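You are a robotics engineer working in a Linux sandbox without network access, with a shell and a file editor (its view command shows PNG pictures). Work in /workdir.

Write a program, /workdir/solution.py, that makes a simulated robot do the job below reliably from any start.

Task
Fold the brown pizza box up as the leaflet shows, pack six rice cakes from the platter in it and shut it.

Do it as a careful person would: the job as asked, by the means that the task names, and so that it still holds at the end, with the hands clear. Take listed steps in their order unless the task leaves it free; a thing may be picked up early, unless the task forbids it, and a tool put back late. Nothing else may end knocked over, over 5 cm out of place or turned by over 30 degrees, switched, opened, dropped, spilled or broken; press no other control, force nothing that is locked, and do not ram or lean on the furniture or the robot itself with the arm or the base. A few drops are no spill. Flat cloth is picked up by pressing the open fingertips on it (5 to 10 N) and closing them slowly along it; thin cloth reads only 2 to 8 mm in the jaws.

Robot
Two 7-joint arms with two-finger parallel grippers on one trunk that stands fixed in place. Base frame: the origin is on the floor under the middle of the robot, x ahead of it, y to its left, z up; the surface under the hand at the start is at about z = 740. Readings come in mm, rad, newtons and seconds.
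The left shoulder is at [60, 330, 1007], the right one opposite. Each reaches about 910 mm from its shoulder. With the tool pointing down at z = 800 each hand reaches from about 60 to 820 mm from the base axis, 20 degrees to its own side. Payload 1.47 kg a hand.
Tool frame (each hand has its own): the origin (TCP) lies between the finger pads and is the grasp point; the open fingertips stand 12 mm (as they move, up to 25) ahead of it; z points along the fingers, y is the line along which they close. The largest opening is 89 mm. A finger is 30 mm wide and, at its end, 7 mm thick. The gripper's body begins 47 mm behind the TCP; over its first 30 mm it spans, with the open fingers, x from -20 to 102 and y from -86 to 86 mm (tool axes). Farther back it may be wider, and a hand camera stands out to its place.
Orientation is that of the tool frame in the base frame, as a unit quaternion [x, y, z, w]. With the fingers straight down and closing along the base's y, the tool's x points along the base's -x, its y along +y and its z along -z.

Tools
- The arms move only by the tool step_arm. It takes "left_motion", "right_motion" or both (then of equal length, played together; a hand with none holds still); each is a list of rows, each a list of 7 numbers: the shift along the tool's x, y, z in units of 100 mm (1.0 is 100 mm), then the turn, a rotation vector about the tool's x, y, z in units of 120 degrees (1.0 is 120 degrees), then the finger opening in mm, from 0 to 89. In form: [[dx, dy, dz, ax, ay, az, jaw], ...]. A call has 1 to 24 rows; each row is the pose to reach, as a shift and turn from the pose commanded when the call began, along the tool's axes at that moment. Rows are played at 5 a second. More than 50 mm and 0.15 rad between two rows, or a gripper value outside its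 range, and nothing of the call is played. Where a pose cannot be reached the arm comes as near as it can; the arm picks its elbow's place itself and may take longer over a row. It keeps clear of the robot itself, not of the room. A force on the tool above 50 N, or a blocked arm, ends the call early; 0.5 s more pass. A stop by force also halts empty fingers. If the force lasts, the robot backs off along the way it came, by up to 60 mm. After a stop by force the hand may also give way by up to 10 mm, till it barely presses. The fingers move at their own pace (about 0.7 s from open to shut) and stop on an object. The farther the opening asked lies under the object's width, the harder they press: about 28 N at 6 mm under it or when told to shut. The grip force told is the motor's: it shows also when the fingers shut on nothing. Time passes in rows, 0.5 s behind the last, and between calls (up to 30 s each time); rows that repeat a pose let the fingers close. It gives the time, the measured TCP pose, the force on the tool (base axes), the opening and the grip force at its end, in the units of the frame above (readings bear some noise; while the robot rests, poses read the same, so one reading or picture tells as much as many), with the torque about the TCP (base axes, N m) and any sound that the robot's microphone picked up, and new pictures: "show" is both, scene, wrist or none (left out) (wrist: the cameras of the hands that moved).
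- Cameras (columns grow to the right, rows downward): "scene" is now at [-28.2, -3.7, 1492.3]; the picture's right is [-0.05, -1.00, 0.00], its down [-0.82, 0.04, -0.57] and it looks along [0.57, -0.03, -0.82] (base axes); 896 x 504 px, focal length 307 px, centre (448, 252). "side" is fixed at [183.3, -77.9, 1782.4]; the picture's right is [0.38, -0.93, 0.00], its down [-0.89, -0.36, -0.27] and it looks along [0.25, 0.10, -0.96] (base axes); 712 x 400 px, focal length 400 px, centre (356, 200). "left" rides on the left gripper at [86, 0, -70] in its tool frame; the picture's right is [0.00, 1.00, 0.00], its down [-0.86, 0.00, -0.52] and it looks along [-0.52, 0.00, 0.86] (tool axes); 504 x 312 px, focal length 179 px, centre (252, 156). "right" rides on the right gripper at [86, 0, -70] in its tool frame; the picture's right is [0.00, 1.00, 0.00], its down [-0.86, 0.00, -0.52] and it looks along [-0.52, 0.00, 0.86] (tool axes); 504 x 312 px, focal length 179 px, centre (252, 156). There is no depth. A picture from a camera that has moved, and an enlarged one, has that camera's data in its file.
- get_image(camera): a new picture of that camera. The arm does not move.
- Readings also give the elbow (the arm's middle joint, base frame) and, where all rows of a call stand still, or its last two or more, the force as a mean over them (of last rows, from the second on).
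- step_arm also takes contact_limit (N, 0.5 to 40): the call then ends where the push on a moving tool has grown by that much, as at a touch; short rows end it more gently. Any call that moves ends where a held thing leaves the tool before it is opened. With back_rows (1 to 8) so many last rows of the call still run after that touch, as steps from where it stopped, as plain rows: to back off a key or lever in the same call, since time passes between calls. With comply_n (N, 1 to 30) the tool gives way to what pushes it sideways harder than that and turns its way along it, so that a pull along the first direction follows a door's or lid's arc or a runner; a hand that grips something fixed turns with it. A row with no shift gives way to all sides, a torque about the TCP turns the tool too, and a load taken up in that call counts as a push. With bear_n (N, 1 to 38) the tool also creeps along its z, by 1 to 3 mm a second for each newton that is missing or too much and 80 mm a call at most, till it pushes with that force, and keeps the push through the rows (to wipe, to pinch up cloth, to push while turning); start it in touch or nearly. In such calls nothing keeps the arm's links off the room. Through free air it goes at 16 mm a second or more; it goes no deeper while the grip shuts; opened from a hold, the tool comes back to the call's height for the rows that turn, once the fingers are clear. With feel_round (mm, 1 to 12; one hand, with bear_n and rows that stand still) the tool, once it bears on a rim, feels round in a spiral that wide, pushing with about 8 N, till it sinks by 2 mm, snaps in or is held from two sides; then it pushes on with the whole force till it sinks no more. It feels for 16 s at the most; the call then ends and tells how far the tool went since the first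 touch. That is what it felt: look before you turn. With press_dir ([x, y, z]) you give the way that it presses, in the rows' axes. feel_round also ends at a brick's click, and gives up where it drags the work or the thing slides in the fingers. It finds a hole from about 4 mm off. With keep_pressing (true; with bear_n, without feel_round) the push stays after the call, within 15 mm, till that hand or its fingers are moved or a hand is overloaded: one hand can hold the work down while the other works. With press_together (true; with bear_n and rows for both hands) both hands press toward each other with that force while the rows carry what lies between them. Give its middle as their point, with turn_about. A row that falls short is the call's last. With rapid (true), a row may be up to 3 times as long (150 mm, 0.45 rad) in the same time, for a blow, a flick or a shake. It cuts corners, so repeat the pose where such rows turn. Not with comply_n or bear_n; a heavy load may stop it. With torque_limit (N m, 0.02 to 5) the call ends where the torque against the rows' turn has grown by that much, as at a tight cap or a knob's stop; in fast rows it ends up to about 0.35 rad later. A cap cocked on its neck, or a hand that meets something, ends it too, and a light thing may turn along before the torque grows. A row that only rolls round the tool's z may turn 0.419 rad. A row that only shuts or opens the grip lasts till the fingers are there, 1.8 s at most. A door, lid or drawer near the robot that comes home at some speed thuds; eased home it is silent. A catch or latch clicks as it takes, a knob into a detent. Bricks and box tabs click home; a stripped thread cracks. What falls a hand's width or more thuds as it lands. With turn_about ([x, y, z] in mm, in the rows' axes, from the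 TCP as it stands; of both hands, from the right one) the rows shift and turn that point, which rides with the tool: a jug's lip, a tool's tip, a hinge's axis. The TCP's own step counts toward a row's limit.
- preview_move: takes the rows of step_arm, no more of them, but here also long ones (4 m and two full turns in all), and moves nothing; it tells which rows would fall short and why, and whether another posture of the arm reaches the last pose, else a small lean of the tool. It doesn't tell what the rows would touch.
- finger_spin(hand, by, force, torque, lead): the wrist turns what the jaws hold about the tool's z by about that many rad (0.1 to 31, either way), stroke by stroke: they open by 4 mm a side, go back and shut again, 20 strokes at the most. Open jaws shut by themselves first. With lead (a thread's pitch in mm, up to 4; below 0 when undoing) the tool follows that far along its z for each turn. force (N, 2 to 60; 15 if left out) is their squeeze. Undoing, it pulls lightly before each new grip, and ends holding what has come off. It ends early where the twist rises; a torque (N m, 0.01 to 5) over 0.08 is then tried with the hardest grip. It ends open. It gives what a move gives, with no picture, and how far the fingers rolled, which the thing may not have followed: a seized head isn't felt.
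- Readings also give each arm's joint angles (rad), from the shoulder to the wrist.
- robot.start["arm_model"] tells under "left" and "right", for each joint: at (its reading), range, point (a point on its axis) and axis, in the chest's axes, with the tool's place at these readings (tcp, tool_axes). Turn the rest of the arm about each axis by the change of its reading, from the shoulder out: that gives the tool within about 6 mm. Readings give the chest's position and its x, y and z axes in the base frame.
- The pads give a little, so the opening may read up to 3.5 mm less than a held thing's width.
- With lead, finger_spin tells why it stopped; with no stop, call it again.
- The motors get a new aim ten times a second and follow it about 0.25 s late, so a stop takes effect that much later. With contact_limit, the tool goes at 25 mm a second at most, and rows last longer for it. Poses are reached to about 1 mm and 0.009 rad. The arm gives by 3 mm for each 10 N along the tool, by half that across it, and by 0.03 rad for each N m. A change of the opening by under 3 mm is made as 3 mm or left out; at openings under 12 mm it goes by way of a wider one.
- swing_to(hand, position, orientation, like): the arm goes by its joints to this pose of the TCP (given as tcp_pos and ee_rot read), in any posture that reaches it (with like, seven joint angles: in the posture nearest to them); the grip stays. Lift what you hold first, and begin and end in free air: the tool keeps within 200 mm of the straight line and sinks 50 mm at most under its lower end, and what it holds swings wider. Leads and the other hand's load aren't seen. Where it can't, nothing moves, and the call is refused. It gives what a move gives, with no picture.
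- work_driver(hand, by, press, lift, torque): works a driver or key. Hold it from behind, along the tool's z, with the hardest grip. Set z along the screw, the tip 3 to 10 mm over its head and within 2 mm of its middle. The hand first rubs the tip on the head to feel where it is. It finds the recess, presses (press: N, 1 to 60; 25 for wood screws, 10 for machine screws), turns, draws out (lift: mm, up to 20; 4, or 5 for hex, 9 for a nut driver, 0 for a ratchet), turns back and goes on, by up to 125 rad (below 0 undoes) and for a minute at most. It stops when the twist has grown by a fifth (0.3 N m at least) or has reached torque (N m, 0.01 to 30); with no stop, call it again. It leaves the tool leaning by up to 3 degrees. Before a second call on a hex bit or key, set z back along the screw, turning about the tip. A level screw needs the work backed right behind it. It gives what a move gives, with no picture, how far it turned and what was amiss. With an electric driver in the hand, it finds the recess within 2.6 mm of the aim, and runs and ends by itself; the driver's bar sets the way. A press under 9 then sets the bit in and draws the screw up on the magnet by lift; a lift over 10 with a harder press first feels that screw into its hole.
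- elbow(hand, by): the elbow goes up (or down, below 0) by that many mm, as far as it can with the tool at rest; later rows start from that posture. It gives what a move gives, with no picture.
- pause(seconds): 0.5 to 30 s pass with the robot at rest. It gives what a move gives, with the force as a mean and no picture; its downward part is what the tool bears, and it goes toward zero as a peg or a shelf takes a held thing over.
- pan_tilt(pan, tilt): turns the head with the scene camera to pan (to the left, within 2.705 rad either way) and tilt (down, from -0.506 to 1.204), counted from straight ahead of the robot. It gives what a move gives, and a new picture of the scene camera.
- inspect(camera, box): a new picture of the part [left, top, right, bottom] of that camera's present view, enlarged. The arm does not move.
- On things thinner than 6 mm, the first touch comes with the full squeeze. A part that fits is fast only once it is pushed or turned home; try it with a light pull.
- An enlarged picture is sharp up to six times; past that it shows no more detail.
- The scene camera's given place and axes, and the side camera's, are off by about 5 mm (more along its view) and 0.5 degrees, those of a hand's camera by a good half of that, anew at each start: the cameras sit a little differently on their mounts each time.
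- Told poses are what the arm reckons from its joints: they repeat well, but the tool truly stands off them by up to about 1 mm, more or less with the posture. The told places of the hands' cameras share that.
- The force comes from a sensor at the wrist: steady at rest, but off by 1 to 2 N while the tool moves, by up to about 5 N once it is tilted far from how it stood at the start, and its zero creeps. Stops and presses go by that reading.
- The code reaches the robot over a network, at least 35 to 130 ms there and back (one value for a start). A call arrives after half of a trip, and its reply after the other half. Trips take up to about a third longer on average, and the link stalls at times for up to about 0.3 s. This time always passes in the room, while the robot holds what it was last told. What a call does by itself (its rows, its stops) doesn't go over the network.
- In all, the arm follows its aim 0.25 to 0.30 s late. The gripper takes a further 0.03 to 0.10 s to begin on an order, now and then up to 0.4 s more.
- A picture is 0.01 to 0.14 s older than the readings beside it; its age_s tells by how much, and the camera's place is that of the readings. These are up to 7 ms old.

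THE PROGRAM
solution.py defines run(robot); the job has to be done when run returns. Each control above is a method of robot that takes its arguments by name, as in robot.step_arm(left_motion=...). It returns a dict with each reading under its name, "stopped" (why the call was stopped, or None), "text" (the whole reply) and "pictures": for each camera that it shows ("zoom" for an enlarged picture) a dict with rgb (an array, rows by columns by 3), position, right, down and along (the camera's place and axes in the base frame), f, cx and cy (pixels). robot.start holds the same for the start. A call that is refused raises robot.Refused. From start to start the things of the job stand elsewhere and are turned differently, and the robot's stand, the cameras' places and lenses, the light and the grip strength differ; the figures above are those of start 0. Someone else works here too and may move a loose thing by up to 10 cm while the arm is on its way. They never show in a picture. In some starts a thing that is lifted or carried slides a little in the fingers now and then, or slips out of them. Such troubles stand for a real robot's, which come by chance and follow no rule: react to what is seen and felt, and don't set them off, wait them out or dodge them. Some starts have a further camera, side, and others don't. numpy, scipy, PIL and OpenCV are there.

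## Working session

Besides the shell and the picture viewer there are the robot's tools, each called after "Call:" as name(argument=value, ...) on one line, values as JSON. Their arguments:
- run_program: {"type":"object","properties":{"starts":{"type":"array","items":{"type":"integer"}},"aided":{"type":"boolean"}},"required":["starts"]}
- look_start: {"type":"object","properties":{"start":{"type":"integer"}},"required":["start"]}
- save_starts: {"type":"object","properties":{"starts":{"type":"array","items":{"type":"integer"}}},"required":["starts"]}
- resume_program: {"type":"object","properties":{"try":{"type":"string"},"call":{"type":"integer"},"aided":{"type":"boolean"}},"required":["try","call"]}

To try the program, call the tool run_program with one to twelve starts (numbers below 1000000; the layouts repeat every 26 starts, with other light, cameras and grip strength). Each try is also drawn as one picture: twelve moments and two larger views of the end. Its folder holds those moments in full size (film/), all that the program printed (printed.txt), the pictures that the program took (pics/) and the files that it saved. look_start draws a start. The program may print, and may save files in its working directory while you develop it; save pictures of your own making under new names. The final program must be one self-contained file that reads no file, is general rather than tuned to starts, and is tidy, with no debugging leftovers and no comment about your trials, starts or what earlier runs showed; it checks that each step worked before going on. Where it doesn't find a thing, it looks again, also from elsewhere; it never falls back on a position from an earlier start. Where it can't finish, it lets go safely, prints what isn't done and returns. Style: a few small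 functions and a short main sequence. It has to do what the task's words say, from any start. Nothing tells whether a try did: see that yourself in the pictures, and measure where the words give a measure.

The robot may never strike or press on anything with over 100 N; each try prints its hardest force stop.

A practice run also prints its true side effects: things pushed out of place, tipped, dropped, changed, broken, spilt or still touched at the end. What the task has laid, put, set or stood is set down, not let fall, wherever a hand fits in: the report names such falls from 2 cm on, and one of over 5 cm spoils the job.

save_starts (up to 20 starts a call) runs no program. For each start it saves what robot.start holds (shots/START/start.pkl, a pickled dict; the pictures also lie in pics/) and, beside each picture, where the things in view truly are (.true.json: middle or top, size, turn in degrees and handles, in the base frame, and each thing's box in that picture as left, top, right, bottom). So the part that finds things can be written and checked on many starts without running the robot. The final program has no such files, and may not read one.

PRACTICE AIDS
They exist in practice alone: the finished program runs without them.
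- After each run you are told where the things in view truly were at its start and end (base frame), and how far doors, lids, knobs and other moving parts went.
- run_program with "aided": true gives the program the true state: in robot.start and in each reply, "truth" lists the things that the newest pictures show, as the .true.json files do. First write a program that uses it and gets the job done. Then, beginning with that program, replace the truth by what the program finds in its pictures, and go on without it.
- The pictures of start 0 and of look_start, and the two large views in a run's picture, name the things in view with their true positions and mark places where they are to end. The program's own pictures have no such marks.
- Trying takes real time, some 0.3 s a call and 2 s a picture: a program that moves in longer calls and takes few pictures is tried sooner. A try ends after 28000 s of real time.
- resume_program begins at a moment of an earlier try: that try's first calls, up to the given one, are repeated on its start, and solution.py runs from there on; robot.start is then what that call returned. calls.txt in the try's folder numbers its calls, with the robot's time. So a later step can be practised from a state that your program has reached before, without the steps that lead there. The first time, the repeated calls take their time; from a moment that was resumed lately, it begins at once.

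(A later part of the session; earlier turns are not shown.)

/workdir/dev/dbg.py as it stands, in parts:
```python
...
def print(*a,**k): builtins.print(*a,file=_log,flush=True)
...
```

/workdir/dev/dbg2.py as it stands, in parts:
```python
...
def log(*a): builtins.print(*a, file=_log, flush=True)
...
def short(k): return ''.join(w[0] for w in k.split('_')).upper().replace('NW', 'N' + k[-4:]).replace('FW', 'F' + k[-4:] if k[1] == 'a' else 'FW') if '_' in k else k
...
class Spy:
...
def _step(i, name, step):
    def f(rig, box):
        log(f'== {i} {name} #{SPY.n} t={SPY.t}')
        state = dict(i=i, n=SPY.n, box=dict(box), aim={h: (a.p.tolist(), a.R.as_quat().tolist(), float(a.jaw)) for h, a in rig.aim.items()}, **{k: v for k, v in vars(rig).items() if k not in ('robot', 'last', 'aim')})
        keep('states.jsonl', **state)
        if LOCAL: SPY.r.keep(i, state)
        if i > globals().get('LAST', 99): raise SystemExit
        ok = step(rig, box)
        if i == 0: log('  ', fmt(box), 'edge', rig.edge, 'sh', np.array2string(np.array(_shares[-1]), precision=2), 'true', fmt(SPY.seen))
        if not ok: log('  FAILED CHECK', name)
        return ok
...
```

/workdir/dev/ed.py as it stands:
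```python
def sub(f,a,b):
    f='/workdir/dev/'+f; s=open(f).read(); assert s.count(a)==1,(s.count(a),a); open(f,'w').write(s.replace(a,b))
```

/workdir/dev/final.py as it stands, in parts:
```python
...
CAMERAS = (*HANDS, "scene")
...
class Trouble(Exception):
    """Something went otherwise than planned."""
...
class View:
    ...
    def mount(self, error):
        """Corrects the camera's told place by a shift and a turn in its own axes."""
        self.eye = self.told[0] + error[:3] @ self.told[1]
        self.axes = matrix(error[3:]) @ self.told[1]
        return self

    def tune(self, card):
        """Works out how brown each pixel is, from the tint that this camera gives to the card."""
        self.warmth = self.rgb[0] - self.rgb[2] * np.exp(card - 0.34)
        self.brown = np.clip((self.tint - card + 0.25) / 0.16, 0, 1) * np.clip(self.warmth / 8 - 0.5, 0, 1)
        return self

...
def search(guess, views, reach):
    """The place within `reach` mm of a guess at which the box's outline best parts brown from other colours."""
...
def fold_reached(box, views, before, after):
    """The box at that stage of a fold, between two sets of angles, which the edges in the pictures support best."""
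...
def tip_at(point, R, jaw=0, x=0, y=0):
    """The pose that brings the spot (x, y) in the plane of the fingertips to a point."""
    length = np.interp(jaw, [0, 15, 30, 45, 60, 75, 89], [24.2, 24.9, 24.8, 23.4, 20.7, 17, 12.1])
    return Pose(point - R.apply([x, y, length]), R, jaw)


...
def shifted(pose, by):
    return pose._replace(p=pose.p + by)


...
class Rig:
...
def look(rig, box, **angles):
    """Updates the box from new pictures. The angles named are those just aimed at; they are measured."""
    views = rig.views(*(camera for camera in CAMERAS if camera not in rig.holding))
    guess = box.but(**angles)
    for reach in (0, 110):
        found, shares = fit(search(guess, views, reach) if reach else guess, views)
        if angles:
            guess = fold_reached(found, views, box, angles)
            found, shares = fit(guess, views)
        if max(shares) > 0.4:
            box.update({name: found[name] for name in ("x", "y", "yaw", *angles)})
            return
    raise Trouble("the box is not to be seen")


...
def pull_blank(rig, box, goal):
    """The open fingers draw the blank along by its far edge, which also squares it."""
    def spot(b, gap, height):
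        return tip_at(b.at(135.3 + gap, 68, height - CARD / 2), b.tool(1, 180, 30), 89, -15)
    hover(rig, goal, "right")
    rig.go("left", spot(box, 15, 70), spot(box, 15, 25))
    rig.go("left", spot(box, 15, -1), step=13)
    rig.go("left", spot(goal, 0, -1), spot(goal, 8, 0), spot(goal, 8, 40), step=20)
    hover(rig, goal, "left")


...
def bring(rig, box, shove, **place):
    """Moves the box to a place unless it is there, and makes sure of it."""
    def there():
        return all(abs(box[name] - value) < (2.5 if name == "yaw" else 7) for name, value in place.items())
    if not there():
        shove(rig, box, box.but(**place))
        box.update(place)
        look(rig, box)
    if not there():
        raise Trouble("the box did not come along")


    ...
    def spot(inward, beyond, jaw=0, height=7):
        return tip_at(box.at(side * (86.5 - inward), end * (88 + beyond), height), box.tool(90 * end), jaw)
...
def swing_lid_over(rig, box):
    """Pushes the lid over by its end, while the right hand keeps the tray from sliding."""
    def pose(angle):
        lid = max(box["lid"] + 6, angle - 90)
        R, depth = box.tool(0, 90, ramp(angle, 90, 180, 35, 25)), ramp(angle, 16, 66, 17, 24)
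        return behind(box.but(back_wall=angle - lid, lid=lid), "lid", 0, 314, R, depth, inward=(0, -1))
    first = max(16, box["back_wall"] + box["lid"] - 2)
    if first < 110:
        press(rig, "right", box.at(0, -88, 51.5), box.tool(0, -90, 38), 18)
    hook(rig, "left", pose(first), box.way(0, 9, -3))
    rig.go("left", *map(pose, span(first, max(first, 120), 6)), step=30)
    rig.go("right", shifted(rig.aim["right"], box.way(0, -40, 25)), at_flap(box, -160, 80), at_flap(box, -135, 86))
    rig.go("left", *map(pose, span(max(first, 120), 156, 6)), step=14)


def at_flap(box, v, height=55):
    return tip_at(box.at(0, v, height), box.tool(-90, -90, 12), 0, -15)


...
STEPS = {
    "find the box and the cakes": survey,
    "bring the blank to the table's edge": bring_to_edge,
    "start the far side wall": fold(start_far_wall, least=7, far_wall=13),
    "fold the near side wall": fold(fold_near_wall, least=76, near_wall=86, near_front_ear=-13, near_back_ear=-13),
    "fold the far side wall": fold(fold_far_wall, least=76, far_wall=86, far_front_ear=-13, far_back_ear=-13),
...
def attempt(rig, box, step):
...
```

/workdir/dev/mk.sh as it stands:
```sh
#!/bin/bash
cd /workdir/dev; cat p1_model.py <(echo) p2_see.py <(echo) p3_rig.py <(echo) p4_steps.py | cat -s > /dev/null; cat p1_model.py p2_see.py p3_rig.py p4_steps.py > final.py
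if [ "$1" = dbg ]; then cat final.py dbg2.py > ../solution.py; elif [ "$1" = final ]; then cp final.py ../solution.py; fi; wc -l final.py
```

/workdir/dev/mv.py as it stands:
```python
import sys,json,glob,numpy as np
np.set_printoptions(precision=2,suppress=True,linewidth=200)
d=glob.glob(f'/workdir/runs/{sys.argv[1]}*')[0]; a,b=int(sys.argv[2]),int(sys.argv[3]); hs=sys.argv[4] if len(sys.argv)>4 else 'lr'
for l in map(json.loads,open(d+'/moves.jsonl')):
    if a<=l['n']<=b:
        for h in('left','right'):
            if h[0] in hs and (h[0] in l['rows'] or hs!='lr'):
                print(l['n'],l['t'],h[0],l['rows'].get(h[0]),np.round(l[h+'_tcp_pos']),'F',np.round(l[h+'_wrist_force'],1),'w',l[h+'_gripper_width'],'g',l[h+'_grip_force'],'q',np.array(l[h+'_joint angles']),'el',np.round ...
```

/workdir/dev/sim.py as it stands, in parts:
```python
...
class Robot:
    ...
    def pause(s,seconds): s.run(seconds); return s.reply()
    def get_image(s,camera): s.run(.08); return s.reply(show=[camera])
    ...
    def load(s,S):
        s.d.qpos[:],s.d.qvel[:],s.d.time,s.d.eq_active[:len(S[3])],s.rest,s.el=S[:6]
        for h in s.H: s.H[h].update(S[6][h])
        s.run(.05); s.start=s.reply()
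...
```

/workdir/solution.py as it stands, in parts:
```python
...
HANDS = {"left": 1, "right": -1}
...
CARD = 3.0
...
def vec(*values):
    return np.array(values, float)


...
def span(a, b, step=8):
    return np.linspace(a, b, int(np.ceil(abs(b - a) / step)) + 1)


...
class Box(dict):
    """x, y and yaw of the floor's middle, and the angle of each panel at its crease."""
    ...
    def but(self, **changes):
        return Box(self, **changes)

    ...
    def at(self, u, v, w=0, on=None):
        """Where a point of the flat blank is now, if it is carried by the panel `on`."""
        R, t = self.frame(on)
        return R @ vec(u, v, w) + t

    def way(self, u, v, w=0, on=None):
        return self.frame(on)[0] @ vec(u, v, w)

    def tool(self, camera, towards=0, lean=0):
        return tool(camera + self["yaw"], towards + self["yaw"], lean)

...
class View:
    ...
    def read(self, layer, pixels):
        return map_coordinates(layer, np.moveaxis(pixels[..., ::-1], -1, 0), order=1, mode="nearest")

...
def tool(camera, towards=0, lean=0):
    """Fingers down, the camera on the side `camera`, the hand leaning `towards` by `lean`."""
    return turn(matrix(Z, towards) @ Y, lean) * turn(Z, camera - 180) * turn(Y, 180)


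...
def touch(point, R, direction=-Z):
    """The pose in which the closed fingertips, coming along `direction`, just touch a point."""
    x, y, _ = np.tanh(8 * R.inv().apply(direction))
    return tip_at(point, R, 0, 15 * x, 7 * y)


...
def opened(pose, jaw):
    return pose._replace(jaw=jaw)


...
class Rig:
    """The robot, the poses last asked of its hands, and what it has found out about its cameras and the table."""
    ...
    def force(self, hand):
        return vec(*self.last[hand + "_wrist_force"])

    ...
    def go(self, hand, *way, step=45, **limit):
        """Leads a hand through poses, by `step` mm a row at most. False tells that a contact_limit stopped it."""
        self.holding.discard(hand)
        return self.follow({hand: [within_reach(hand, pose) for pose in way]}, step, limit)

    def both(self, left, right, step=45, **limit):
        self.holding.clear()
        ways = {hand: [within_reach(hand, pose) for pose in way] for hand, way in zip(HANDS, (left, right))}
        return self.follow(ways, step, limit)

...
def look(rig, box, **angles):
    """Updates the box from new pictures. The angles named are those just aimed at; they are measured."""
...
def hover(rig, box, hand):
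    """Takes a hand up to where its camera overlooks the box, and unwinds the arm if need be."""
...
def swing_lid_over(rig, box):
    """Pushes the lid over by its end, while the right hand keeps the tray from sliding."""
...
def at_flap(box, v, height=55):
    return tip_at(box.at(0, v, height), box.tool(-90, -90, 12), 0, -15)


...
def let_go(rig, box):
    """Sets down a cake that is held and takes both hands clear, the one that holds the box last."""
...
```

```bash
cd /workdir/dev; python - <<'E'
import json
S=[json.loads(l) for l in open('../runs/029_start210/states.jsonl')]
s=[x for x in S if x['i']==19][0]; s['n']=285
print({k:round(v,1) for k,v in s['box'].items()}, s['edge'])
open('state210.py','w').write('STATE = '+repr(s)+'\n')
E
cat > b1.py <<'E'

def bench_start(robot):
    global SPY
    SPY = Spy(robot); S = STATE; SPY.n = S['n']; robot.start.update(robot.pause(seconds=0.5)) if 'left_tcp_pos' not in robot.start else None
    rig, box = Rig(SPY), Box(S['box'])
    rig.aim = {h: opened(rig.pose(h), 0) for h in HANDS}
    rig.tints, rig.edge = S['tints'], S['edge']
    rig.mounts, rig.platter, rig.packed = {k: vec(*v) for k, v in S['mounts'].items()}, [vec(*c) for c in S['platter']], [tuple(p) for p in S['packed']]
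    look(rig, box)
    return rig, box
def peek(rig, tag, *cams):
    SPY.seen = {}
    for c in cams or ('scene',): SPY.get_image(camera=c)
    log('   ', tag, '#', SPY.n, 'FL', rig.force('left'), 'FR', rig.force('right'), {short(k): round(float(v), 1) for k, v in SPY.seen.items()})
E
cat > b2.py <<'E'
def run(robot):
    try:
        rig, box = bench_start(robot)
        swing_lid_over(rig, box)
        peek(rig, 'swung', 'scene', 'side') if 'side' in robot.start.get('pictures', {}) else peek(rig, 'swung')
        def pose(angle, v=216.5):
            bent = box.but(back_wall=90, lid=angle)
            return touch(bent.at(0, v, -CARD / 2, "lid"), box.tool(0, 90, 32), bent.way(0, 0, 1, "lid"))
        rig.go("left", pose(66, 290), pose(66, 250), step=12)
        rig.holding.add("left")
        seen = box.but(back_wall=90, lid=66)
        look(rig, seen)
        box.update(x=seen["x"], y=seen["y"], yaw=seen["yaw"])
        rig.go("left", pose(66), pose(71), step=12)
        peek(rig, '71')
        rig.go("right", at_flap(box, -110, 84), at_flap(box, -100, 70), at_flap(box, -90, 60), at_flap(box, -75), step=7)
        peek(rig, 'guided', 'scene', 'right', 'left')
        guiding = [at_flap(box, v) for v in (-75, -75, -76, -78, -82, -86, -90, -94)]
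        r = rig.both(left=map(pose, span(73, 87, 2)), right=guiding, contact_limit=20)
        peek(rig, f'both {r}', 'scene', 'right', 'left')
        rig.go("left", pose(66), step=6)
        peek(rig, 'back', 'scene', 'right')
        hover(rig, box, "right")
        let_go(rig, box)
        peek(rig, 'let go', 'scene', 'right', 'left')
        look(rig, box, lid=92, back_wall=88)
    except Exception: log(traceback.format_exc())
E
cat final_028.py dbg2.py state210.py b1.py b2.py > ../solution.py; python -c "import ast;ast.parse(open('/workdir/solution.py').read())"; sed -n 283,286p ../runs/028_start210/calls.txt
```

```text
{'x': 549.8, 'y': -4.9, 'yaw': 0.8, 'far_wall': 85.1, 'near_wall': 87.8, 'near_front_ear': 92.0, 'near_back_ear': 92.0, 'far_front_ear': 97.0, 'far_back_ear': 90.8, 'front_wall': 89.0, 'wall_top': 79.9, 'inner_wall': 91.3, 'back_wall': 23, 'far_wing': 95.3, 'floor': 0, 'near_wing': 93.9, 'flap': 53.5} 450.62044649404527
283 498.9 s get_image
284 500.2 s get_image
285 500.3 s get_image
286 503.3 s step_arm
```

Call:
resume_program(try="028_start210", call=285, aided=true)

```text
start 210: the program ran to its end; ended at 543 s after 41 calls; force stops 0; side effects: none; picture: runs/030_start210/film.png
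truly, at the start (base frame, mm): brown pizza box middle [650.0, 116.0, 741.0], turned 0.0 degrees; rice cake middle [650.0, -168.0, 758.0], turned -94.0 degrees; brown pizza box inside top [650.0, 118.0, 743.0], turned 0.0 degrees; rice cake middle [725.0, -168.0, 758.0], turned -89.0 degrees; rice cake middle [575.0, -168.0, 758.0], turned -87.0 degrees; rice cake middle [575.0, -242.0, 758.0], turned -87.0 degrees; rice cake middle [650.0, -242.0, 758.0], turned -94.0 degrees; rice cake middle [725.0, -242.0, 758.0], turned -89.0 degrees; brown pizza box left side middle [538.0, 116.0, 741.0], turned to 0.0 degrees (shut 90.0, open 0.0); brown pizza box left front ear middle [538.0, -1.0, 741.0], turned to -0.0 degrees (shut 90.0, open 0.0); brown pizza box left back ear middle [539.0, 233.0, 741.0], turned to 0.0 degrees (shut 90.0, open 0.0); brown pizza box front wall middle [650.0, 0.0, 741.0], turned to -0.0 degrees (shut 90.0, open 0.0); brown pizza box back wall middle [650.0, 233.0, 741.0], turned to -0.0 degrees (shut 90.0, open 0.0); brown pizza box wall top middle [650.0, -29.0, 741.0], turned to -0.0 degrees (shut 90.0, open 0.0); brown pizza box inner wall middle [650.0, -57.0, 741.0], turned to 0.0 degrees (shut 90.0, open 0.0); brown pizza box left lid wing middle [548.0, 348.0, 741.0], turned to 0.0 degrees (shut 90.0, open 0.0)
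truly, at the end (base frame, mm): brown pizza box middle [545.0, -33.0, 741.0], turned 0.0 degrees; rice cake middle [495.0, 6.0, 757.0], turned -89.0 degrees; brown pizza box inside top [545.0, -31.0, 743.0], turned 0.0 degrees; rice cake middle [496.0, -63.0, 757.0], turned -89.0 degrees; rice cake middle [544.0, 7.0, 757.0], turned -89.0 degrees; rice cake middle [545.0, -63.0, 757.0], turned -89.0 degrees; rice cake middle [593.0, 8.0, 757.0], turned -89.0 degrees; rice cake middle [593.0, -62.0, 757.0], turned -89.0 degrees; brown pizza box wall top middle [546.0, -121.0, 792.0], turned to 84.3 degrees (shut 90.0, open 0.0); brown pizza box lid flap middle [546.0, -114.0, 783.0], turned to 92.6 degrees (shut 90.0, open 0.0); brown pizza box front wall middle [546.0, -124.0, 767.0], turned to 89.4 degrees (shut 90.0, open 0.0); brown pizza box inner wall middle [546.0, -117.0, 768.0], turned to 94.8 degrees (shut 90.0, open 0.0); brown pizza box right front ear middle [603.0, -121.0, 767.0], turned to 89.6 degrees (shut 90.0, open 0.0); brown pizza box left front ear middle [488.0, -121.0, 767.0], turned to 89.6 degrees (shut 90.0, open 0.0); brown pizza box lid middle [545.0, -27.0, 798.0], turned to 86.4 degrees (shut 90.0, open 0.0); brown pizza box right lid wing middle [626.0, -31.0, 778.0], turned to 93.1 degrees (shut 90.0, open 0.0)
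truly, parts that move: brown pizza box left side turns from 90 (shut) to 0 (open) degrees: 0 at the start, 0 to 146.4 on the way, 88.9 at the end; brown pizza box left front ear turns from 90 (shut) to 0 (open) degrees: -0 at the start, -27.9 to 169.5 on the way, 89.6 at the end; brown pizza box left back ear turns from 90 (shut) to 0 (open) degrees: 0 at the start, -27.9 to 170.6 on the way, 89.6 at the end; brown pizza box front wall turns from 90 (shut) to 0 (open) degrees: -0 at the start, -0 to 90.7 on the way, 89.4 at the end; brown pizza box back wall turns from 90 (shut) to 0 (open) degrees: -0 at the start, -0.1 to 90.5 on the way, 89.5 at the end; brown pizza box wall top turns from 90 (shut) to 0 (open) degrees: -0 at the start, -0 to 98.3 on the way, 84.3 at the end; brown pizza box inner wall turns from 90 (shut) to 0 (open) degrees: 0 at the start, 0 to 108.4 on the way, 94.8 at the end; brown pizza box left lid wing turns from 90 (shut) to 0 (open) degrees: 0 at the start, 0 to 172 on the way, 94.7 at the end
```

```bash
cd /workdir; cat runs/030_start210/log.txt | cut -c1-260; ls runs/030_start210/pics/*.png | xargs -n1 basename | tr '\n' ' '; python dev/mv.py 030_start210 283 330 | cut -c1-70
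```

```text
  look #288 t=0 cpu=1.2 x=550 y=-5 yaw=0.3 sh [0.68 1.   0.94]  | err [0.2 1.4 0.3] | true FFE=90
    bear right [-1.8  2.2 17.2]
    swung # 299 FL [ 0.5  0.1 -0.3] FR [0.4 0.1 0.4] {'x': 545.0, 'y': -33.0, 'yaw': 0.0, 'floor': 0.0, 'lid': 60.5, 'flap': 54.7, 'WT': 84.3, 'FW': 89.4, 'IW': 94.8, 'Fwing': 93.1, 'Nwing': 94.8, 'FFE': 89.6}
  look #302 t=524.4 cpu=1.0 x=546 y=-33 yaw=0.2 sh [0.86 0.78]  | err [ 0.5 -0.2  0.2] | true lid=58 FFE=90
    71 # 304 FL [0.4 2.2 2.4] FR [ 0.3 -1.5  0.5] {'x': 545.0, 'y': -33.0, 'yaw': 0.0, 'floor': 0.0, 'lid': 69.2, 'flap': 53.2, 'WT': 84.3, 'FW': 89.4, 'IW': 94.8, 'Nwing': 94.7, 'Fwing': 93.1, 'BW': 90.5}
    guided # 308 FL [0.8 0.8 0.3] FR [-0.7 -1.5  0.5] {'x': 545.0, 'y': -33.0, 'yaw': 0.0, 'floor': 0.0, 'flap': 103.1, 'WT': 84.3, 'lid': 71.7, 'IW': 94.8, 'FW': 89.4, 'NFE': 89.6, 'FFE': 89.6, 'Nwing': 94.7}
    both True # 312 FL [1.3 0.2 0.5] FR [0.1 0.3 0.5] {'x': 545.0, 'y': -33.0, 'yaw': 0.0, 'floor': 0.0, 'lid': 86.4, 'WT': 84.3, 'flap': 92.7, 'FW': 89.4, 'IW': 94.8, 'NFE': 89.6, 'FFE': 89.6, 'BW': 89.6}
    back # 315 FL [ 0.9 -0.6 -0.9] FR [0.  0.3 0.5] {'x': 545.0, 'y': -33.0, 'yaw': 0.0, 'floor': 0.0, 'WT': 84.3, 'flap': 92.6, 'lid': 86.4, 'FW': 89.4, 'IW': 94.8, 'NFE': 89.6, 'FFE': 89.6, 'BW': 89.5}
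  LET GO NoneType: None 
    let go # 323 FL [ 0.8 -0.3 -0.7] FR [ 0.3  0.2 -0.1] {'x': 545.0, 'y': -33.0, 'yaw': 0.0, 'floor': 0.0, 'WT': 84.3, 'flap': 92.6, 'FW': 89.4, 'IW': 94.8, 'FFE': 89.6, 'NFE': 89.6, 'lid': 86.4, 'Fwing': 93.1}
  look #326 t=542.8 cpu=3.8 x=545 y=-33 yaw=0.3 lid=88 BW=89 sh [0.7  0.98 0.98]  | err [ 0.3 -0.3  0.3] | true flap=93 FFE=90 lid=86
327_scene.png 328_left.png 329_right.png 330_scene.png 341_scene.png 343_right.png 344_scene.png 346_scene.png 348_scene.png 349_right.png 350_left.png 352_scene.png 353_right.png 354_left.png 356_scene.png 357_right.png 363_scene.png 364_right.png 365_left.png 366_left.png 367_right.png 368_scene.png 289 504.3 r 6 [ 550. -101.  825.] F [0.2 0.1 0.9] w 0.0 g 20.2 q [ 0.8
290 505.5 r 3 [ 550. -101.  815.] F [0.5 1.3 3.7] w 0.0 g 20.7 q [ 0.8
291 506.5 r 2 [ 549. -100.  813.] F [-0.5  2.8 12.4] w 0.0 g 20.4 q [ 
292 507.3 r 1 [ 549. -100.  812.] F [-0.5  2.7 16.3] w 0.0 g 20.8 q [ 
293 508.1 r 1 [ 549. -100.  812.] F [-1.6  2.3 18.1] w 0.0 g 20.2 q [ 
294 509.7 l 5 [548. 347. 858.] F [ 1.  -0.7 -1.3] w 0.0 g 19.8 q [ 1.7
295 510.9 l 3 [548. 316. 814.] F [ 0.9  0.  -0.5] w 0.0 g 20.8 q [ 1.8
296 515.9 l 18 [548.  32. 938.] F [ 1.3  0.2 -0.4] w 0.0 g 20.1 q [ 2.
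297 519.5 r 15 [ 551. -159.  850.] F [0.1 0.1 0.2] w 0.0 g 20.4 q [ 1.
298 522.7 l 13 [549. -40. 876.] F [ 0.5  0.1 -0.3] w 0.0 g 20.2 q [ 2.
300 524.4 l 5 [549.  -4. 860.] F [ 1.3 -0.5  0.1] w 0.0 g 20.1 q [ 2.5
303 526.7 l 3 [544.  -4. 842.] F [0.4 2.2 2.4] w 0.0 g 19.7 q [ 2.6  -
305 529.5 r 10 [ 546. -127.  818.] F [-0.7 -1.5  0.5] w 0.0 g 18.9 q [
309 532.0 l 8 [544. -10. 822.] F [1.3 0.2 0.5] w 0.0 g 20.4 q [ 2.64 -
309 532.0 r 8 [ 545. -146.  818.] F [0.1 0.3 0.5] w 0.0 g 20.5 q [ 1.1
313 533.9 l 5 [544.  -2. 847.] F [ 0.9 -0.6 -0.9] w 0.0 g 20.4 q [ 2.5
316 537.0 r 12 [ 560. -162.  962.] F [0.  0.4 0. ] w 0.0 g 20.0 q [ 1.
317 538.2 l 3 [544.  24. 889.] F [ 1.1 -0.6 -1. ] w 0.0 g 21.0 q [ 2.4
318 540.4 l 8 [558. 306. 962.] F [ 0.6 -0.3 -0.6] w 0.0 g 20.2 q [ 1.7
319 541.6 r 3 [ 561. -169. 1012.] F [0.4 0.2 0.1] w 0.0 g 19.9 q [ 1.1
320 542.8 r 3 [ 561. -162.  962.] F [ 0.3  0.2 -0.1] w 0.0 g 20.3 q [ 
```

```bash
cd /workdir/dev; cat > rp.py <<'E'
import json, numpy as np
from PIL import Image
np.set_printoptions(precision=2, suppress=True, linewidth=200)
def program(f='final.py'):
    G = {}; exec(open('/workdir/dev/' + f).read(), G); return G
class FakeRig:
    def __init__(s, G, S, run, names, holding=()):
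        s.G, s.S, s.run, s.names, s.holding = G, S, run, names, set(holding)
    def views(s, *cams):
        out = []
        for c in cams:
            n = [n for n in s.names if n.endswith(c)][0]; p = json.load(open(f'/workdir/runs/{s.run}/pics/{n}.json')); p['rgb'] = np.array(Image.open(f'/workdir/runs/{s.run}/pics/{n}.png').convert('RGB'))
            out.append(s.G['View'](c, p).mount(np.array(s.S['mounts'][c])).tune(s.S['tints'][c]))
        return out
E
python - <<'E'
from rp import *
G=program('final_028.py'); exec(open('state210.py').read())
old=G['fit']
def fit(*a):
    r=old(*a); print('   fit',np.array([r[0][k] for k in('x','y','yaw','lid','back_wall')]),np.array(r[1])); return r
G['fit']=fit
box=G['Box'](STATE['box']); R='028_start210'
G['look'](FakeRig(G,STATE,R,['308_left','309_right','310_scene']),box)
seen=box.but(back_wall=90,lid=66); G['look'](FakeRig(G,STATE,R,['323_right','324_scene'],['left']),seen); box.update(x=seen['x'],y=seen['y'],yaw=seen['yaw'])
print('after 1'); G['look'](FakeRig(G,STATE,R,['334_left','335_right','336_scene']),box,lid=92,back_wall=88)
print('tuck 2');seen=box.but(back_wall=90,lid=66); G['look'](FakeRig(G,STATE,R,['347_right','348_scene'],['left']),seen); box.update(x=seen['x'],y=seen['y'],yaw=seen['yaw'])
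print('after 2'); G['look'](FakeRig(G,STATE,R,['360_left','361_right','362_scene']),box,lid=92,back_wall=88)
print('tuck 3');seen=box.but(back_wall=90,lid=66); G['look'](FakeRig(G,STATE,R,['374_right','375_scene'],['left']),seen); box.update(x=seen['x'],y=seen['y'],yaw=seen['yaw'])
print('after 3'); G['look'](FakeRig(G,STATE,R,['387_left','388_right','389_scene']),box,lid=92,back_wall=88)
E
```

```text
   fit [550.14  -4.92   0.33   0.    22.91] [0.67 1.   0.97]
   fit [550.64  -7.47   0.2   66.75  91.05] [0.97 0.73]
after 1
   fit [549.78   5.58   0.32  94.96  93.55] [0.59 0.6  0.77]
   fit [549.82   6.83   0.3   43.42  51.78] [0.67 0.98 0.9 ]
tuck 2
   fit [550.77 -10.44   2.91  62.81  89.99] [0.44 0.17]
after 2
   fit [547.59 -12.79   5.2   64.21 111.84] [0.13 0.33 0.29]
   fit [547.79 -14.2    5.19  20.57  81.88] [0.26 0.42 0.34]
tuck 3
   fit [547.68  -0.86   4.72  66.    90.  ] [0.13 0.08]
   fit [ 555.68 -104.51    4.08   66.67   89.78] [0.64 0.72]
after 3
   fit [ 555.23 -104.11    4.23   91.52   86.78] [0.78 0.78 0.97]
   fit [ 555.27 -103.87    4.24   97.96   86.94] [0.77 0.9  0.96]
```

```bash
cd /workdir/dev; cat > e10.py <<'E'
from ed import sub
f='p3_rig.py'
sub(f,'''    views = rig.views(*(camera for camera in CAMERAS if camera not in rig.holding))
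    guess = box.but(**angles)
    for reach in (0, 110):
        found, shares = fit(search(guess, views, reach) if reach else guess, views)
        if angles:
            guess = fold_reached(found, views, box, angles)
            found, shares = fit(guess, views)
        if max(shares) > 0.4:
            box.update({name: found[name] for name in ("x", "y", "yaw", *angles)})
            return
    raise Trouble("the box is not to be seen")
''','''    def measure(guess):
        found, shares = fit(guess, views)
        return fit(fold_reached(found, views, box, angles), views) if angles else (found, shares)
    views = rig.views(*(camera for camera in CAMERAS if camera not in rig.holding))
    fits = [measure(box.but(**angles))]
    for guess in [box.but(**angles), box][:1 + bool(angles)]:
        if all(max(shares) < 0.55 for _, shares in fits):
            fits.append(measure(search(guess, views, 110)))
    found, shares = max(fits, key=lambda result: sum(result[1]))
    if max(shares) < 0.4:
        raise Trouble("the box is not to be seen")
    box.update({name: found[name] for name in ("x", "y", "yaw", *angles)})
''')
E
python e10.py; ./mk.sh; cat > t5.py <<'E'
from rp import *
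import time
G=program('final.py'); exec(open('state210.py').read())
old=G['fit']
def fit(*a):
    r=old(*a); print('   fit',np.array([r[0][k] for k in('x','y','yaw','lid','back_wall')]),np.array(r[1]),round(time.process_time(),1)); return r
G['fit']=fit
box=G['Box'](STATE['box']).but(x=549.8,y=6.8,yaw=.3,lid=43.4,back_wall=51.8); R='028_start210'
print('tuck 2');seen=box.but(back_wall=90,lid=66); G['look'](FakeRig(G,STATE,R,['347_right','348_scene'],['left']),seen)
print('after 2'); G['look'](FakeRig(G,STATE,R,['360_left','361_right','362_scene']),box,lid=92,back_wall=88)
E
python t5.py; sed -n 1,40p looks.py
```

```text
1140 final.py
tuck 2
   fit [550.92 -10.37   2.8   82.89  70.94] [0.43 0.13] 2.0
   fit [554.98 -89.75   4.    67.3  101.42] [0.41 0.26] 4.6
after 2
   fit [546.99  -6.28   5.33  91.13  87.7 ] [0.14 0.33 0.36] 6.1
   fit [547.61 -14.33   5.37  49.51  58.68] [0.22 0.38 0.32] 9.5
   fit [ 555.46 -104.3     4.3    94.71   93.39] [0.5  0.8  0.73] 13.1
   fit [ 555.47 -103.42    4.24   32.66   45.33] [0.68 0.98 0.94] 16.5
import json,glob,os,numpy as np
from tools import *
def looks(run):
    d=glob.glob(f'/workdir/runs/{run}')[0]; L=[json.loads(l) for l in open(d+'/looks.jsonl')]
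    fs=sorted(f for f in glob.glob(d+'/pics/*.png') if not os.path.basename(f).startswith('000')); J=[(f,json.load(open(f[:-3]+'json'))) for f in fs]; i=0
    for l in L:
        for s in l['shots']:
            while not (J[i][0].endswith(s['cam']+'.png') and np.allclose(J[i][1]['position'],s['position'],atol=.2)): i+=1
            s['file']=J[i][0]; i+=1
    return L
```

```bash
cd /workdir/dev; cat > e11.py <<'E'
from ed import sub
f='p4_steps.py'
sub(f,'''    """The open fingers draw the blank along by its far edge, which also squares it."""
''','''    """The open fingers, lightly on the table, draw the blank along by its far edge, which also squares it."""
''')
sub(f,'''    rig.go("left", spot(box, 15, -1), step=13)
    rig.go("left", spot(goal, 0, -1), spot(goal, 8, 0), spot(goal, 8, 40), step=20)
''','''    free = rig.force("left")
    for height in (-1.5, -2.5, -3.5, -4.5):
        rig.go("left", spot(box, 15, height), step=13)
        if (rig.force("left") - free)[2] > 3.5:
            break
    rig.go("left", spot(goal, 0, height), spot(goal, 8, 0), spot(goal, 8, 40), step=15)
''')
sub(f,'''    def there():
        return all(abs(box[name] - value) < (2.5 if name == "yaw" else 7) for name, value in place.items())
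    if not there():
        shove(rig, box, box.but(**place))
        box.update(place)
        look(rig, box)
    if not there():
        raise Trouble("the box did not come along")
''','''    def within(mm, degrees):
        return all(abs(box[name] - value) < (degrees if name == "yaw" else mm) for name, value in place.items())
    if not within(7, 2.5):
        shove(rig, box, box.but(**place))
        box.update(place)
        look(rig, box)
    if not within(10, 4.5):
        raise Trouble("the box did not come along")
''')
sub(f,'''    rig.go("right", shifted(rig.aim["right"], box.way(0, -40, 25)), at_flap(box, -160, 80), at_flap(box, -135, 86))
''','''    lifted = shifted(rig.aim["right"], 24 * Z)
    rig.go("right", lifted, lifted, shifted(lifted, box.way(0, -40)), at_flap(box, -160, 80), at_flap(box, -135, 86))
''')
sub(f,'''def at_flap(box, v, height=55):''','''def at_flap(box, v, height=59):''')
sub(f,'''at_flap(box, -100, 70), at_flap(box, -90, 60), at_flap(box, -75), step=7)''','''at_flap(box, -100, 70), at_flap(box, -90, 62), at_flap(box, -75), step=7)''')
E
python e11.py; ./mk.sh
cat > b3.py <<'E'
def spy_moves(rig):
    play = rig.play
    def f(paths, limit):
        r = play(paths, limit); peek(rig, ''.join(h[0] + str(len(p)) for h, p in paths.items()) + ' ' + str(r)[:20]); return r
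    rig.play = f
def run(robot):
    try:
        rig, box = bench_start(robot)
        spy_moves(rig)
        step = list(STEPS.values())[19]
        global at_flap
        new = at_flap
        at_flap = lambda box, v, height=53.5: new(box, v, {62: 60}.get(height, height))
        if not step(rig, box):
            at_flap = new
            log('RESULT', attempt(rig, box, step))
    except Exception: log(traceback.format_exc())
E
sed -i "s/{short(k): round(float(v), 1) for k, v in SPY.seen.items()})/' '.join(f'{short(k)}={SPY.seen[k]:.1f}' for k in 'x y yaw floor back_wall lid flap'.split() if k in SPY.seen))/" b1.py
cat final.py dbg2.py state210.py b1.py b3.py > ../solution.py; python -c "import ast;ast.parse(open('/workdir/solution.py').read())"
```

```text
1145 final.py
```

Call:
resume_program(try="028_start210", call=285, aided=true)

```text
start 210: the program ran to its end; ended at 501 s after 3 calls; force stops 0; side effects: none; picture: runs/031_start210/film.png
truly, at the start (base frame, mm): brown pizza box middle [650.0, 116.0, 741.0], turned 0.0 degrees; rice cake middle [650.0, -168.0, 758.0], turned -94.0 degrees; brown pizza box inside top [650.0, 118.0, 743.0], turned 0.0 degrees; rice cake middle [725.0, -168.0, 758.0], turned -89.0 degrees; rice cake middle [575.0, -168.0, 758.0], turned -87.0 degrees; rice cake middle [575.0, -242.0, 758.0], turned -87.0 degrees; rice cake middle [650.0, -242.0, 758.0], turned -94.0 degrees; rice cake middle [725.0, -242.0, 758.0], turned -89.0 degrees; brown pizza box left side middle [538.0, 116.0, 741.0], turned to 0.0 degrees (shut 90.0, open 0.0); brown pizza box left front ear middle [538.0, -1.0, 741.0], turned to -0.0 degrees (shut 90.0, open 0.0); brown pizza box left back ear middle [539.0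, 233.0, 741.0], turned to 0.0 degrees (shut 90.0, open 0.0); brown pizza box front wall middle [650.0, 0.0, 741.0], turned to -0.0 degrees (shut 90.0, open 0.0); brown pizza box back wall middle [650.0, 233.0, 741.0], turned to -0.0 degrees (shut 90.0, open 0.0); brown pizza box wall top middle [650.0, -29.0, 741.0], turned to -0.0 degrees (shut 90.0, open 0.0); brown pizza box inner wall middle [650.0, -57.0, 741.0], turned to 0.0 degrees (shut 90.0, open 0.0); brown pizza box left lid wing middle [548.0, 348.0, 741.0], turned to 0.0 degrees (shut 90.0, open 0.0)
truly, at the end (base frame, mm): brown pizza box middle [550.0, -6.0, 741.0], turned 0.0 degrees; rice cake middle [500.0, 33.0, 757.0], turned -89.0 degrees; brown pizza box inside top [550.0, -4.0, 743.0], turned 0.0 degrees; rice cake middle [500.0, -37.0, 757.0], turned -89.0 degrees; rice cake middle [549.0, 34.0, 757.0], turned -89.0 degrees; rice cake middle [550.0, -37.0, 757.0], turned -89.0 degrees; rice cake middle [598.0, 34.0, 757.0], turned -89.0 degrees; rice cake middle [598.0, -35.0, 757.0], turned -89.0 degrees; brown pizza box lid flap middle [549.0, 297.0, 846.0], turned to 54.4 degrees (shut 90.0, open 0.0); brown pizza box wall top middle [550.0, -94.0, 792.0], turned to 81.6 degrees (shut 90.0, open 0.0); brown pizza box left lid wing middle [469.0, 208.0, 813.0], turned to 94.8 degrees (shut 90.0, open 0.0); brown pizza box front wall middle [550.0, -98.0, 767.0], turned to 89.5 degrees (shut 90.0, open 0.0); brown pizza box inner wall middle [550.0, -91.0, 768.0], turned to 97.5 degrees (shut 90.0, open 0.0); brown pizza box right front ear middle [608.0, -94.0, 767.0], turned to 89.6 degrees (shut 90.0, open 0.0); brown pizza box lid middle [549.0, 212.0, 794.0], turned to -1.7 degrees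 (shut 90.0, open 0.0); brown pizza box right lid wing middle [630.0, 208.0, 813.0], turned to 93.1 degrees (shut 90.0, open 0.0)
truly, parts that move: brown pizza box left side turns from 90 (shut) to 0 (open) degrees: 0 at the start, 0 to 0 on the way, 0 at the end; brown pizza box left front ear turns from 90 (shut) to 0 (open) degrees: -0 at the start, -0 to -0 on the way, -0 at the end; brown pizza box left back ear turns from 90 (shut) to 0 (open) degrees: 0 at the start, 0 to 0 on the way, 0 at the end; brown pizza box front wall turns from 90 (shut) to 0 (open) degrees: -0 at the start, -0 to 89.5 on the way, 89.5 at the end; brown pizza box back wall turns from 90 (shut) to 0 (open) degrees: -0 at the start, -0 to -0 on the way, -0 at the end; brown pizza box wall top turns from 90 (shut) to 0 (open) degrees: -0 at the start, -0 to 81.6 on the way, 81.6 at the end; brown pizza box inner wall turns from 90 (shut) to 0 (open) degrees: 0 at the start, 0 to 97.5 on the way, 97.5 at the end; brown pizza box left lid wing turns from 90 (shut) to 0 (open) degrees: 0 at the start, 0 to 94.8 on the way, 94.8 at the end
```

```bash
cd /workdir; cat runs/031_start210/log.txt | grep -v "tuck l\|tuck r" | sed 's/  */ /g' | cut -c1-200
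```

```text
 look #288 t=0 cpu=0.9 x=550 y=-5 yaw=0.3 sh [0.7 0.99 0.95] | err [0.1 1.2 0.3] | true FFE=90
== 19 shut the lid #288 t=0
Traceback (most recent call last):
 File "solution.py", line 1290, in run
 if not step(rig, box):
 ~~~~^^^^^^^^^^
 File "solution.py", line 1236, in f
 keep('states.jsonl', **state)
 ~~~~^^^^^^^^^^^^^^^^^^^^^^^^^
 File "solution.py", line 1156, in keep
 with open(name, 'a') as f: f.write(json.dumps(d, default=lambda o: o.tolist() if hasattr(o, 'tolist') else list(o)) + '\n')
 ~~~~~~~~~~^^^^^^^^^^^^^^^^^^^^^^^^^^^^^^^^^^^^^^^^^^^^^^^^^^^^^^^^^^^^^^^^^^^^^^
 File "solution.py", line 1156, in <lambda>
 with open(name, 'a') as f: f.write(json.dumps(d, default=lambda o: o.tolist() if hasattr(o, 'tolist') else list(o)) + '\n')
 ~~~~^^^
TypeError: 'function' object is not iterable
```

```bash
cd /workdir/dev; sed -i "s/if k not in ('robot', 'last', 'aim')})/if k not in ('robot', 'last', 'aim', 'play', 'go')})/" dbg2.py; cat final.py dbg2.py state210.py b1.py b3.py > ../solution.py
```

```text
(no output)
```

Call:
resume_program(try="028_start210", call=285, aided=true)

```text
start 210: the program ran to its end; ended at 553 s after 48 calls; force stops 0; side effects: none; picture: runs/032_start210/film.png
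truly, at the start (base frame, mm): brown pizza box middle [650.0, 116.0, 741.0], turned 0.0 degrees; rice cake middle [650.0, -168.0, 758.0], turned -94.0 degrees; brown pizza box inside top [650.0, 118.0, 743.0], turned 0.0 degrees; rice cake middle [725.0, -168.0, 758.0], turned -89.0 degrees; rice cake middle [575.0, -168.0, 758.0], turned -87.0 degrees; rice cake middle [575.0, -242.0, 758.0], turned -87.0 degrees; rice cake middle [650.0, -242.0, 758.0], turned -94.0 degrees; rice cake middle [725.0, -242.0, 758.0], turned -89.0 degrees; brown pizza box left side middle [538.0, 116.0, 741.0], turned to 0.0 degrees (shut 90.0, open 0.0); brown pizza box left front ear middle [538.0, -1.0, 741.0], turned to -0.0 degrees (shut 90.0, open 0.0); brown pizza box left back ear middle [539.0, 233.0, 741.0], turned to 0.0 degrees (shut 90.0, open 0.0); brown pizza box front wall middle [650.0, 0.0, 741.0], turned to -0.0 degrees (shut 90.0, open 0.0); brown pizza box back wall middle [650.0, 233.0, 741.0], turned to -0.0 degrees (shut 90.0, open 0.0); brown pizza box wall top middle [650.0, -29.0, 741.0], turned to -0.0 degrees (shut 90.0, open 0.0); brown pizza box inner wall middle [650.0, -57.0, 741.0], turned to 0.0 degrees (shut 90.0, open 0.0); brown pizza box left lid wing middle [548.0, 348.0, 741.0], turned to 0.0 degrees (shut 90.0, open 0.0)
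truly, at the end (base frame, mm): brown pizza box middle [550.0, -6.0, 741.0], turned 0.0 degrees; rice cake middle [500.0, 33.0, 757.0], turned -89.0 degrees; brown pizza box inside top [550.0, -4.0, 743.0], turned 0.0 degrees; rice cake middle [500.0, -37.0, 757.0], turned -89.0 degrees; rice cake middle [549.0, 34.0, 757.0], turned -89.0 degrees; rice cake middle [550.0, -37.0, 757.0], turned -89.0 degrees; rice cake middle [598.0, 34.0, 757.0], turned -89.0 degrees; rice cake middle [598.0, -35.0, 757.0], turned -89.0 degrees; brown pizza box wall top middle [550.0, -94.0, 792.0], turned to 86.6 degrees (shut 90.0, open 0.0); brown pizza box lid flap middle [550.0, -86.0, 771.0], turned to 86.0 degrees (shut 90.0, open 0.0); brown pizza box front wall middle [550.0, -98.0, 767.0], turned to 89.5 degrees (shut 90.0, open 0.0); brown pizza box inner wall middle [550.0, -91.0, 767.0], turned to 93.8 degrees (shut 90.0, open 0.0); brown pizza box right front ear middle [608.0, -94.0, 767.0], turned to 89.6 degrees (shut 90.0, open 0.0); brown pizza box lid middle [550.0, 1.0, 792.0], turned to 92.4 degrees (shut 90.0, open 0.0); brown pizza box right lid wing middle [631.0, -2.0, 772.0], turned to 92.9 degrees (shut 90.0, open 0.0); brown pizza box right side middle [637.0, -6.0, 767.0], turned to 89.2 degrees (shut 90.0, open 0.0)
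truly, parts that move: brown pizza box left side turns from 90 (shut) to 0 (open) degrees: 0 at the start, 0 to 88.9 on the way, 88.9 at the end; brown pizza box left front ear turns from 90 (shut) to 0 (open) degrees: -0 at the start, -0 to -0 on the way, -0 at the end; brown pizza box left back ear turns from 90 (shut) to 0 (open) degrees: 0 at the start, 0 to 89.6 on the way, 89.5 at the end; brown pizza box front wall turns from 90 (shut) to 0 (open) degrees: -0 at the start, -0 to 89.5 on the way, 89.5 at the end; brown pizza box back wall turns from 90 (shut) to 0 (open) degrees: -0 at the start, -0 to 90.5 on the way, 87.5 at the end; brown pizza box wall top turns from 90 (shut) to 0 (open) degrees: -0 at the start, -0 to 86.6 on the way, 86.6 at the end; brown pizza box inner wall turns from 90 (shut) to 0 (open) degrees: 0 at the start, 0 to 97.5 on the way, 93.8 at the end; brown pizza box left lid wing turns from 90 (shut) to 0 (open) degrees: 0 at the start, 0 to 94.8 on the way, 94.5 at the end
```

```bash
cd /workdir; cat runs/032_start210/log.txt | grep -v "tuck l\|tuck r" | sed 's/  */ /g' | cut -c1-200
```

```text
 look #288 t=0 cpu=1.2 x=550 y=-5 yaw=0.3 sh [0.7 0.99 0.95] | err [0.1 1.2 0.3] | true FFE=90
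== 19 shut the lid #288 t=0
 r6 None # 290 FL [ 0.8 -0.3 -0.7] FR [0.2 0.2 1. ] x=550.0 y=-6.0 yaw=0.0 floor=0.0 flap=54.4
 r3 None # 292 FL [ 0.7 -0.3 -0.6] FR [-0.6 1. 7.2] x=550.0 y=-6.0 yaw=0.0 floor=0.0 flap=54.4
 r1 None # 294 FL [ 0.7 -0.4 -0.7] FR [-1.4 0.4 13.6] x=550.0 y=-6.0 yaw=0.0 floor=0.0 flap=54.4
 r1 None # 296 FL [ 0.7 -0.3 -0.7] FR [-1. 1.2 16.5] x=550.0 y=-6.0 yaw=0.0 floor=0.0 flap=54.4
 bear right [-1.2 1. 15.5]
 l5 None # 298 FL [ 1.1 -0.9 -1.1] FR [-0.8 1.3 16. ] x=550.0 y=-6.0 yaw=0.0 floor=0.0 lid=-1.7 flap=54.4
 l3 None # 300 FL [ 1.3 -0.2 -0.6] FR [-1.2 1.4 16.5] x=550.0 y=-6.0 yaw=0.0 floor=0.0 lid=-1.7 flap=58.7
 l18 None # 302 FL [ 1.2 0.5 -0.5] FR [-1.1 1.3 16.2] x=550.0 y=-6.0 yaw=0.0 floor=0.0 lid=28.6 flap=54.7
 r16 None # 304 FL [ 0.9 0.2 -0.7] FR [-0.1 0. 0.2] x=550.0 y=-6.0 yaw=0.0 floor=0.0 lid=28.8 flap=54.7
 l13 None # 306 FL [ 0.8 -0.2 -0.2] FR [0.1 0.1 0.4] x=550.0 y=-6.0 yaw=0.0 floor=0.0 lid=65.7 flap=54.7
 l5 None # 308 FL [ 0.6 -0.6 -0.1] FR [0.2 0.3 0.4] x=550.0 y=-6.0 yaw=0.0 floor=0.0 lid=65.2 flap=54.6
 look #310 t=525.4 cpu=1.0 x=550 y=-7 yaw=0.4 sh [0.97 0.71] | err [ 0.5 -0.7 0.4] | true FFE=90
 l4 None # 312 FL [1. 0.4 0.2] FR [0.3 0.3 0.3] x=550.0 y=-6.0 yaw=0.0 floor=0.0 BW=90.5 lid=70.5 flap=54.5
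 r13 None # 314 FL [1.3 0.5 0.2] FR [-0.6 -2.2 1.2] x=550.0 y=-6.0 yaw=0.0 floor=0.0 lid=74.4 flap=99.7
 l8r8 None # 316 FL [1.1 0.5 1. ] FR [0.3 0.2 0.3] x=550.0 y=-6.0 yaw=0.0 floor=0.0 BW=87.7 lid=88.2 flap=90.4
 r3 None # 318 FL [0.9 0.5 0.9] FR [0.1 0.2 0.3] x=550.0 y=-6.0 yaw=0.0 floor=0.0 BW=87.2 lid=89.1 flap=89.6
 r2 None # 320 FL [ 1.2 -0.6 0.4] FR [-0.1 0.2 0.1] x=550.0 y=-6.0 yaw=0.0 floor=0.0 BW=87.2 lid=89.2 flap=89.6
 l7r7 None # 322 FL [ 1.1 -0.5 -0.9] FR [-4.5 -0.4 11. ] x=550.0 y=-6.0 yaw=0.0 floor=0.0 BW=87.5 lid=92.4 flap=86.3
 r4 None # 325 FL [ 0.8 -0.4 -0.9] FR [0. 0. 0.1] x=550.0 y=-6.0 yaw=0.0 floor=0.0 BW=87.5 lid=92.4 flap=86.0
 l9 None # 327 FL [ 0.9 -0.4 -0.5] FR [0.3 0.2 0.5] x=550.0 y=-6.0 yaw=0.0 floor=0.0 lid=92.4 flap=86.0
 r12 None # 329 FL [ 0.9 -0.3 -0.5] FR [0.1 0.2 0.6] x=550.0 y=-6.0 yaw=0.0 floor=0.0 lid=92.4 flap=86.0
 look #333 t=552.5 cpu=4.5 x=550 y=-6 yaw=0.3 lid=93 BW=87 sh [0.75 0.82 0.74] | err [ 0.1 -0.3 0.3] | true flap=86 FFE=90 lid=92
```

```bash
cd /workdir/dev; cat > b4.py <<'E'
def spy_moves(rig):
    play = rig.play
    def f(paths, limit):
        r = play(paths, limit); peek(rig, ''.join(h[0] + str(len(p)) for h, p in paths.items()) + ' ' + str(r)[:20]); return r
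    rig.play = f
def run(robot):
    try:
        rig, box = bench_start(robot)
        swing_lid_over(rig, box)
        def pose(angle, v=216.5):
            bent = box.but(back_wall=90, lid=angle)
            return touch(bent.at(0, v, -CARD / 2, "lid"), box.tool(0, 90, 32), bent.way(0, 0, 1, "lid"))
        rig.go("left", pose(66, 290), pose(66, 250), step=12)
        def at(v, h, lean): return tip_at(box.at(0, v, h), box.tool(-90, -90, lean), 0, -15)
        A = [(-108, 88), (-97.5, 78), (-91, 70), (-83, 63.5), (-75, 59)]
        B = [(-110, 84), (-100, 70), (-90, 62), (-83, 60.5), (-75, 59)]
        C = [(-110, 84), (-100, 70), (-90, 60), (-83, 57.5), (-75, 55)]
        for lid, lean, path in ((66, 12, A), (67, 4, A), (71, 12, B), (71, 12, C)):
            rig.go("left", pose(66), pose(lid), step=12)
            rig.go("right", at(*path[0], lean)); peek(rig, f'VARIANT {lid} {lean}')
            for p in path[1:]:
                rig.go("right", at(*p, lean), step=7); peek(rig, str(p))
            rig.go("right", *(at(*p, lean) for p in path[-2::-1]), at(-125, 88, lean), step=15)
        let_go(rig, box)
        look(rig, box, lid=92, back_wall=88)
        spy_moves(rig)
        log('RESULT', attempt(rig, box, list(STEPS.values())[19]))
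    except Exception: log(traceback.format_exc())
E
cat final.py dbg2.py state210.py b1.py b4.py > ../solution.py
```

```text
(no output)
```

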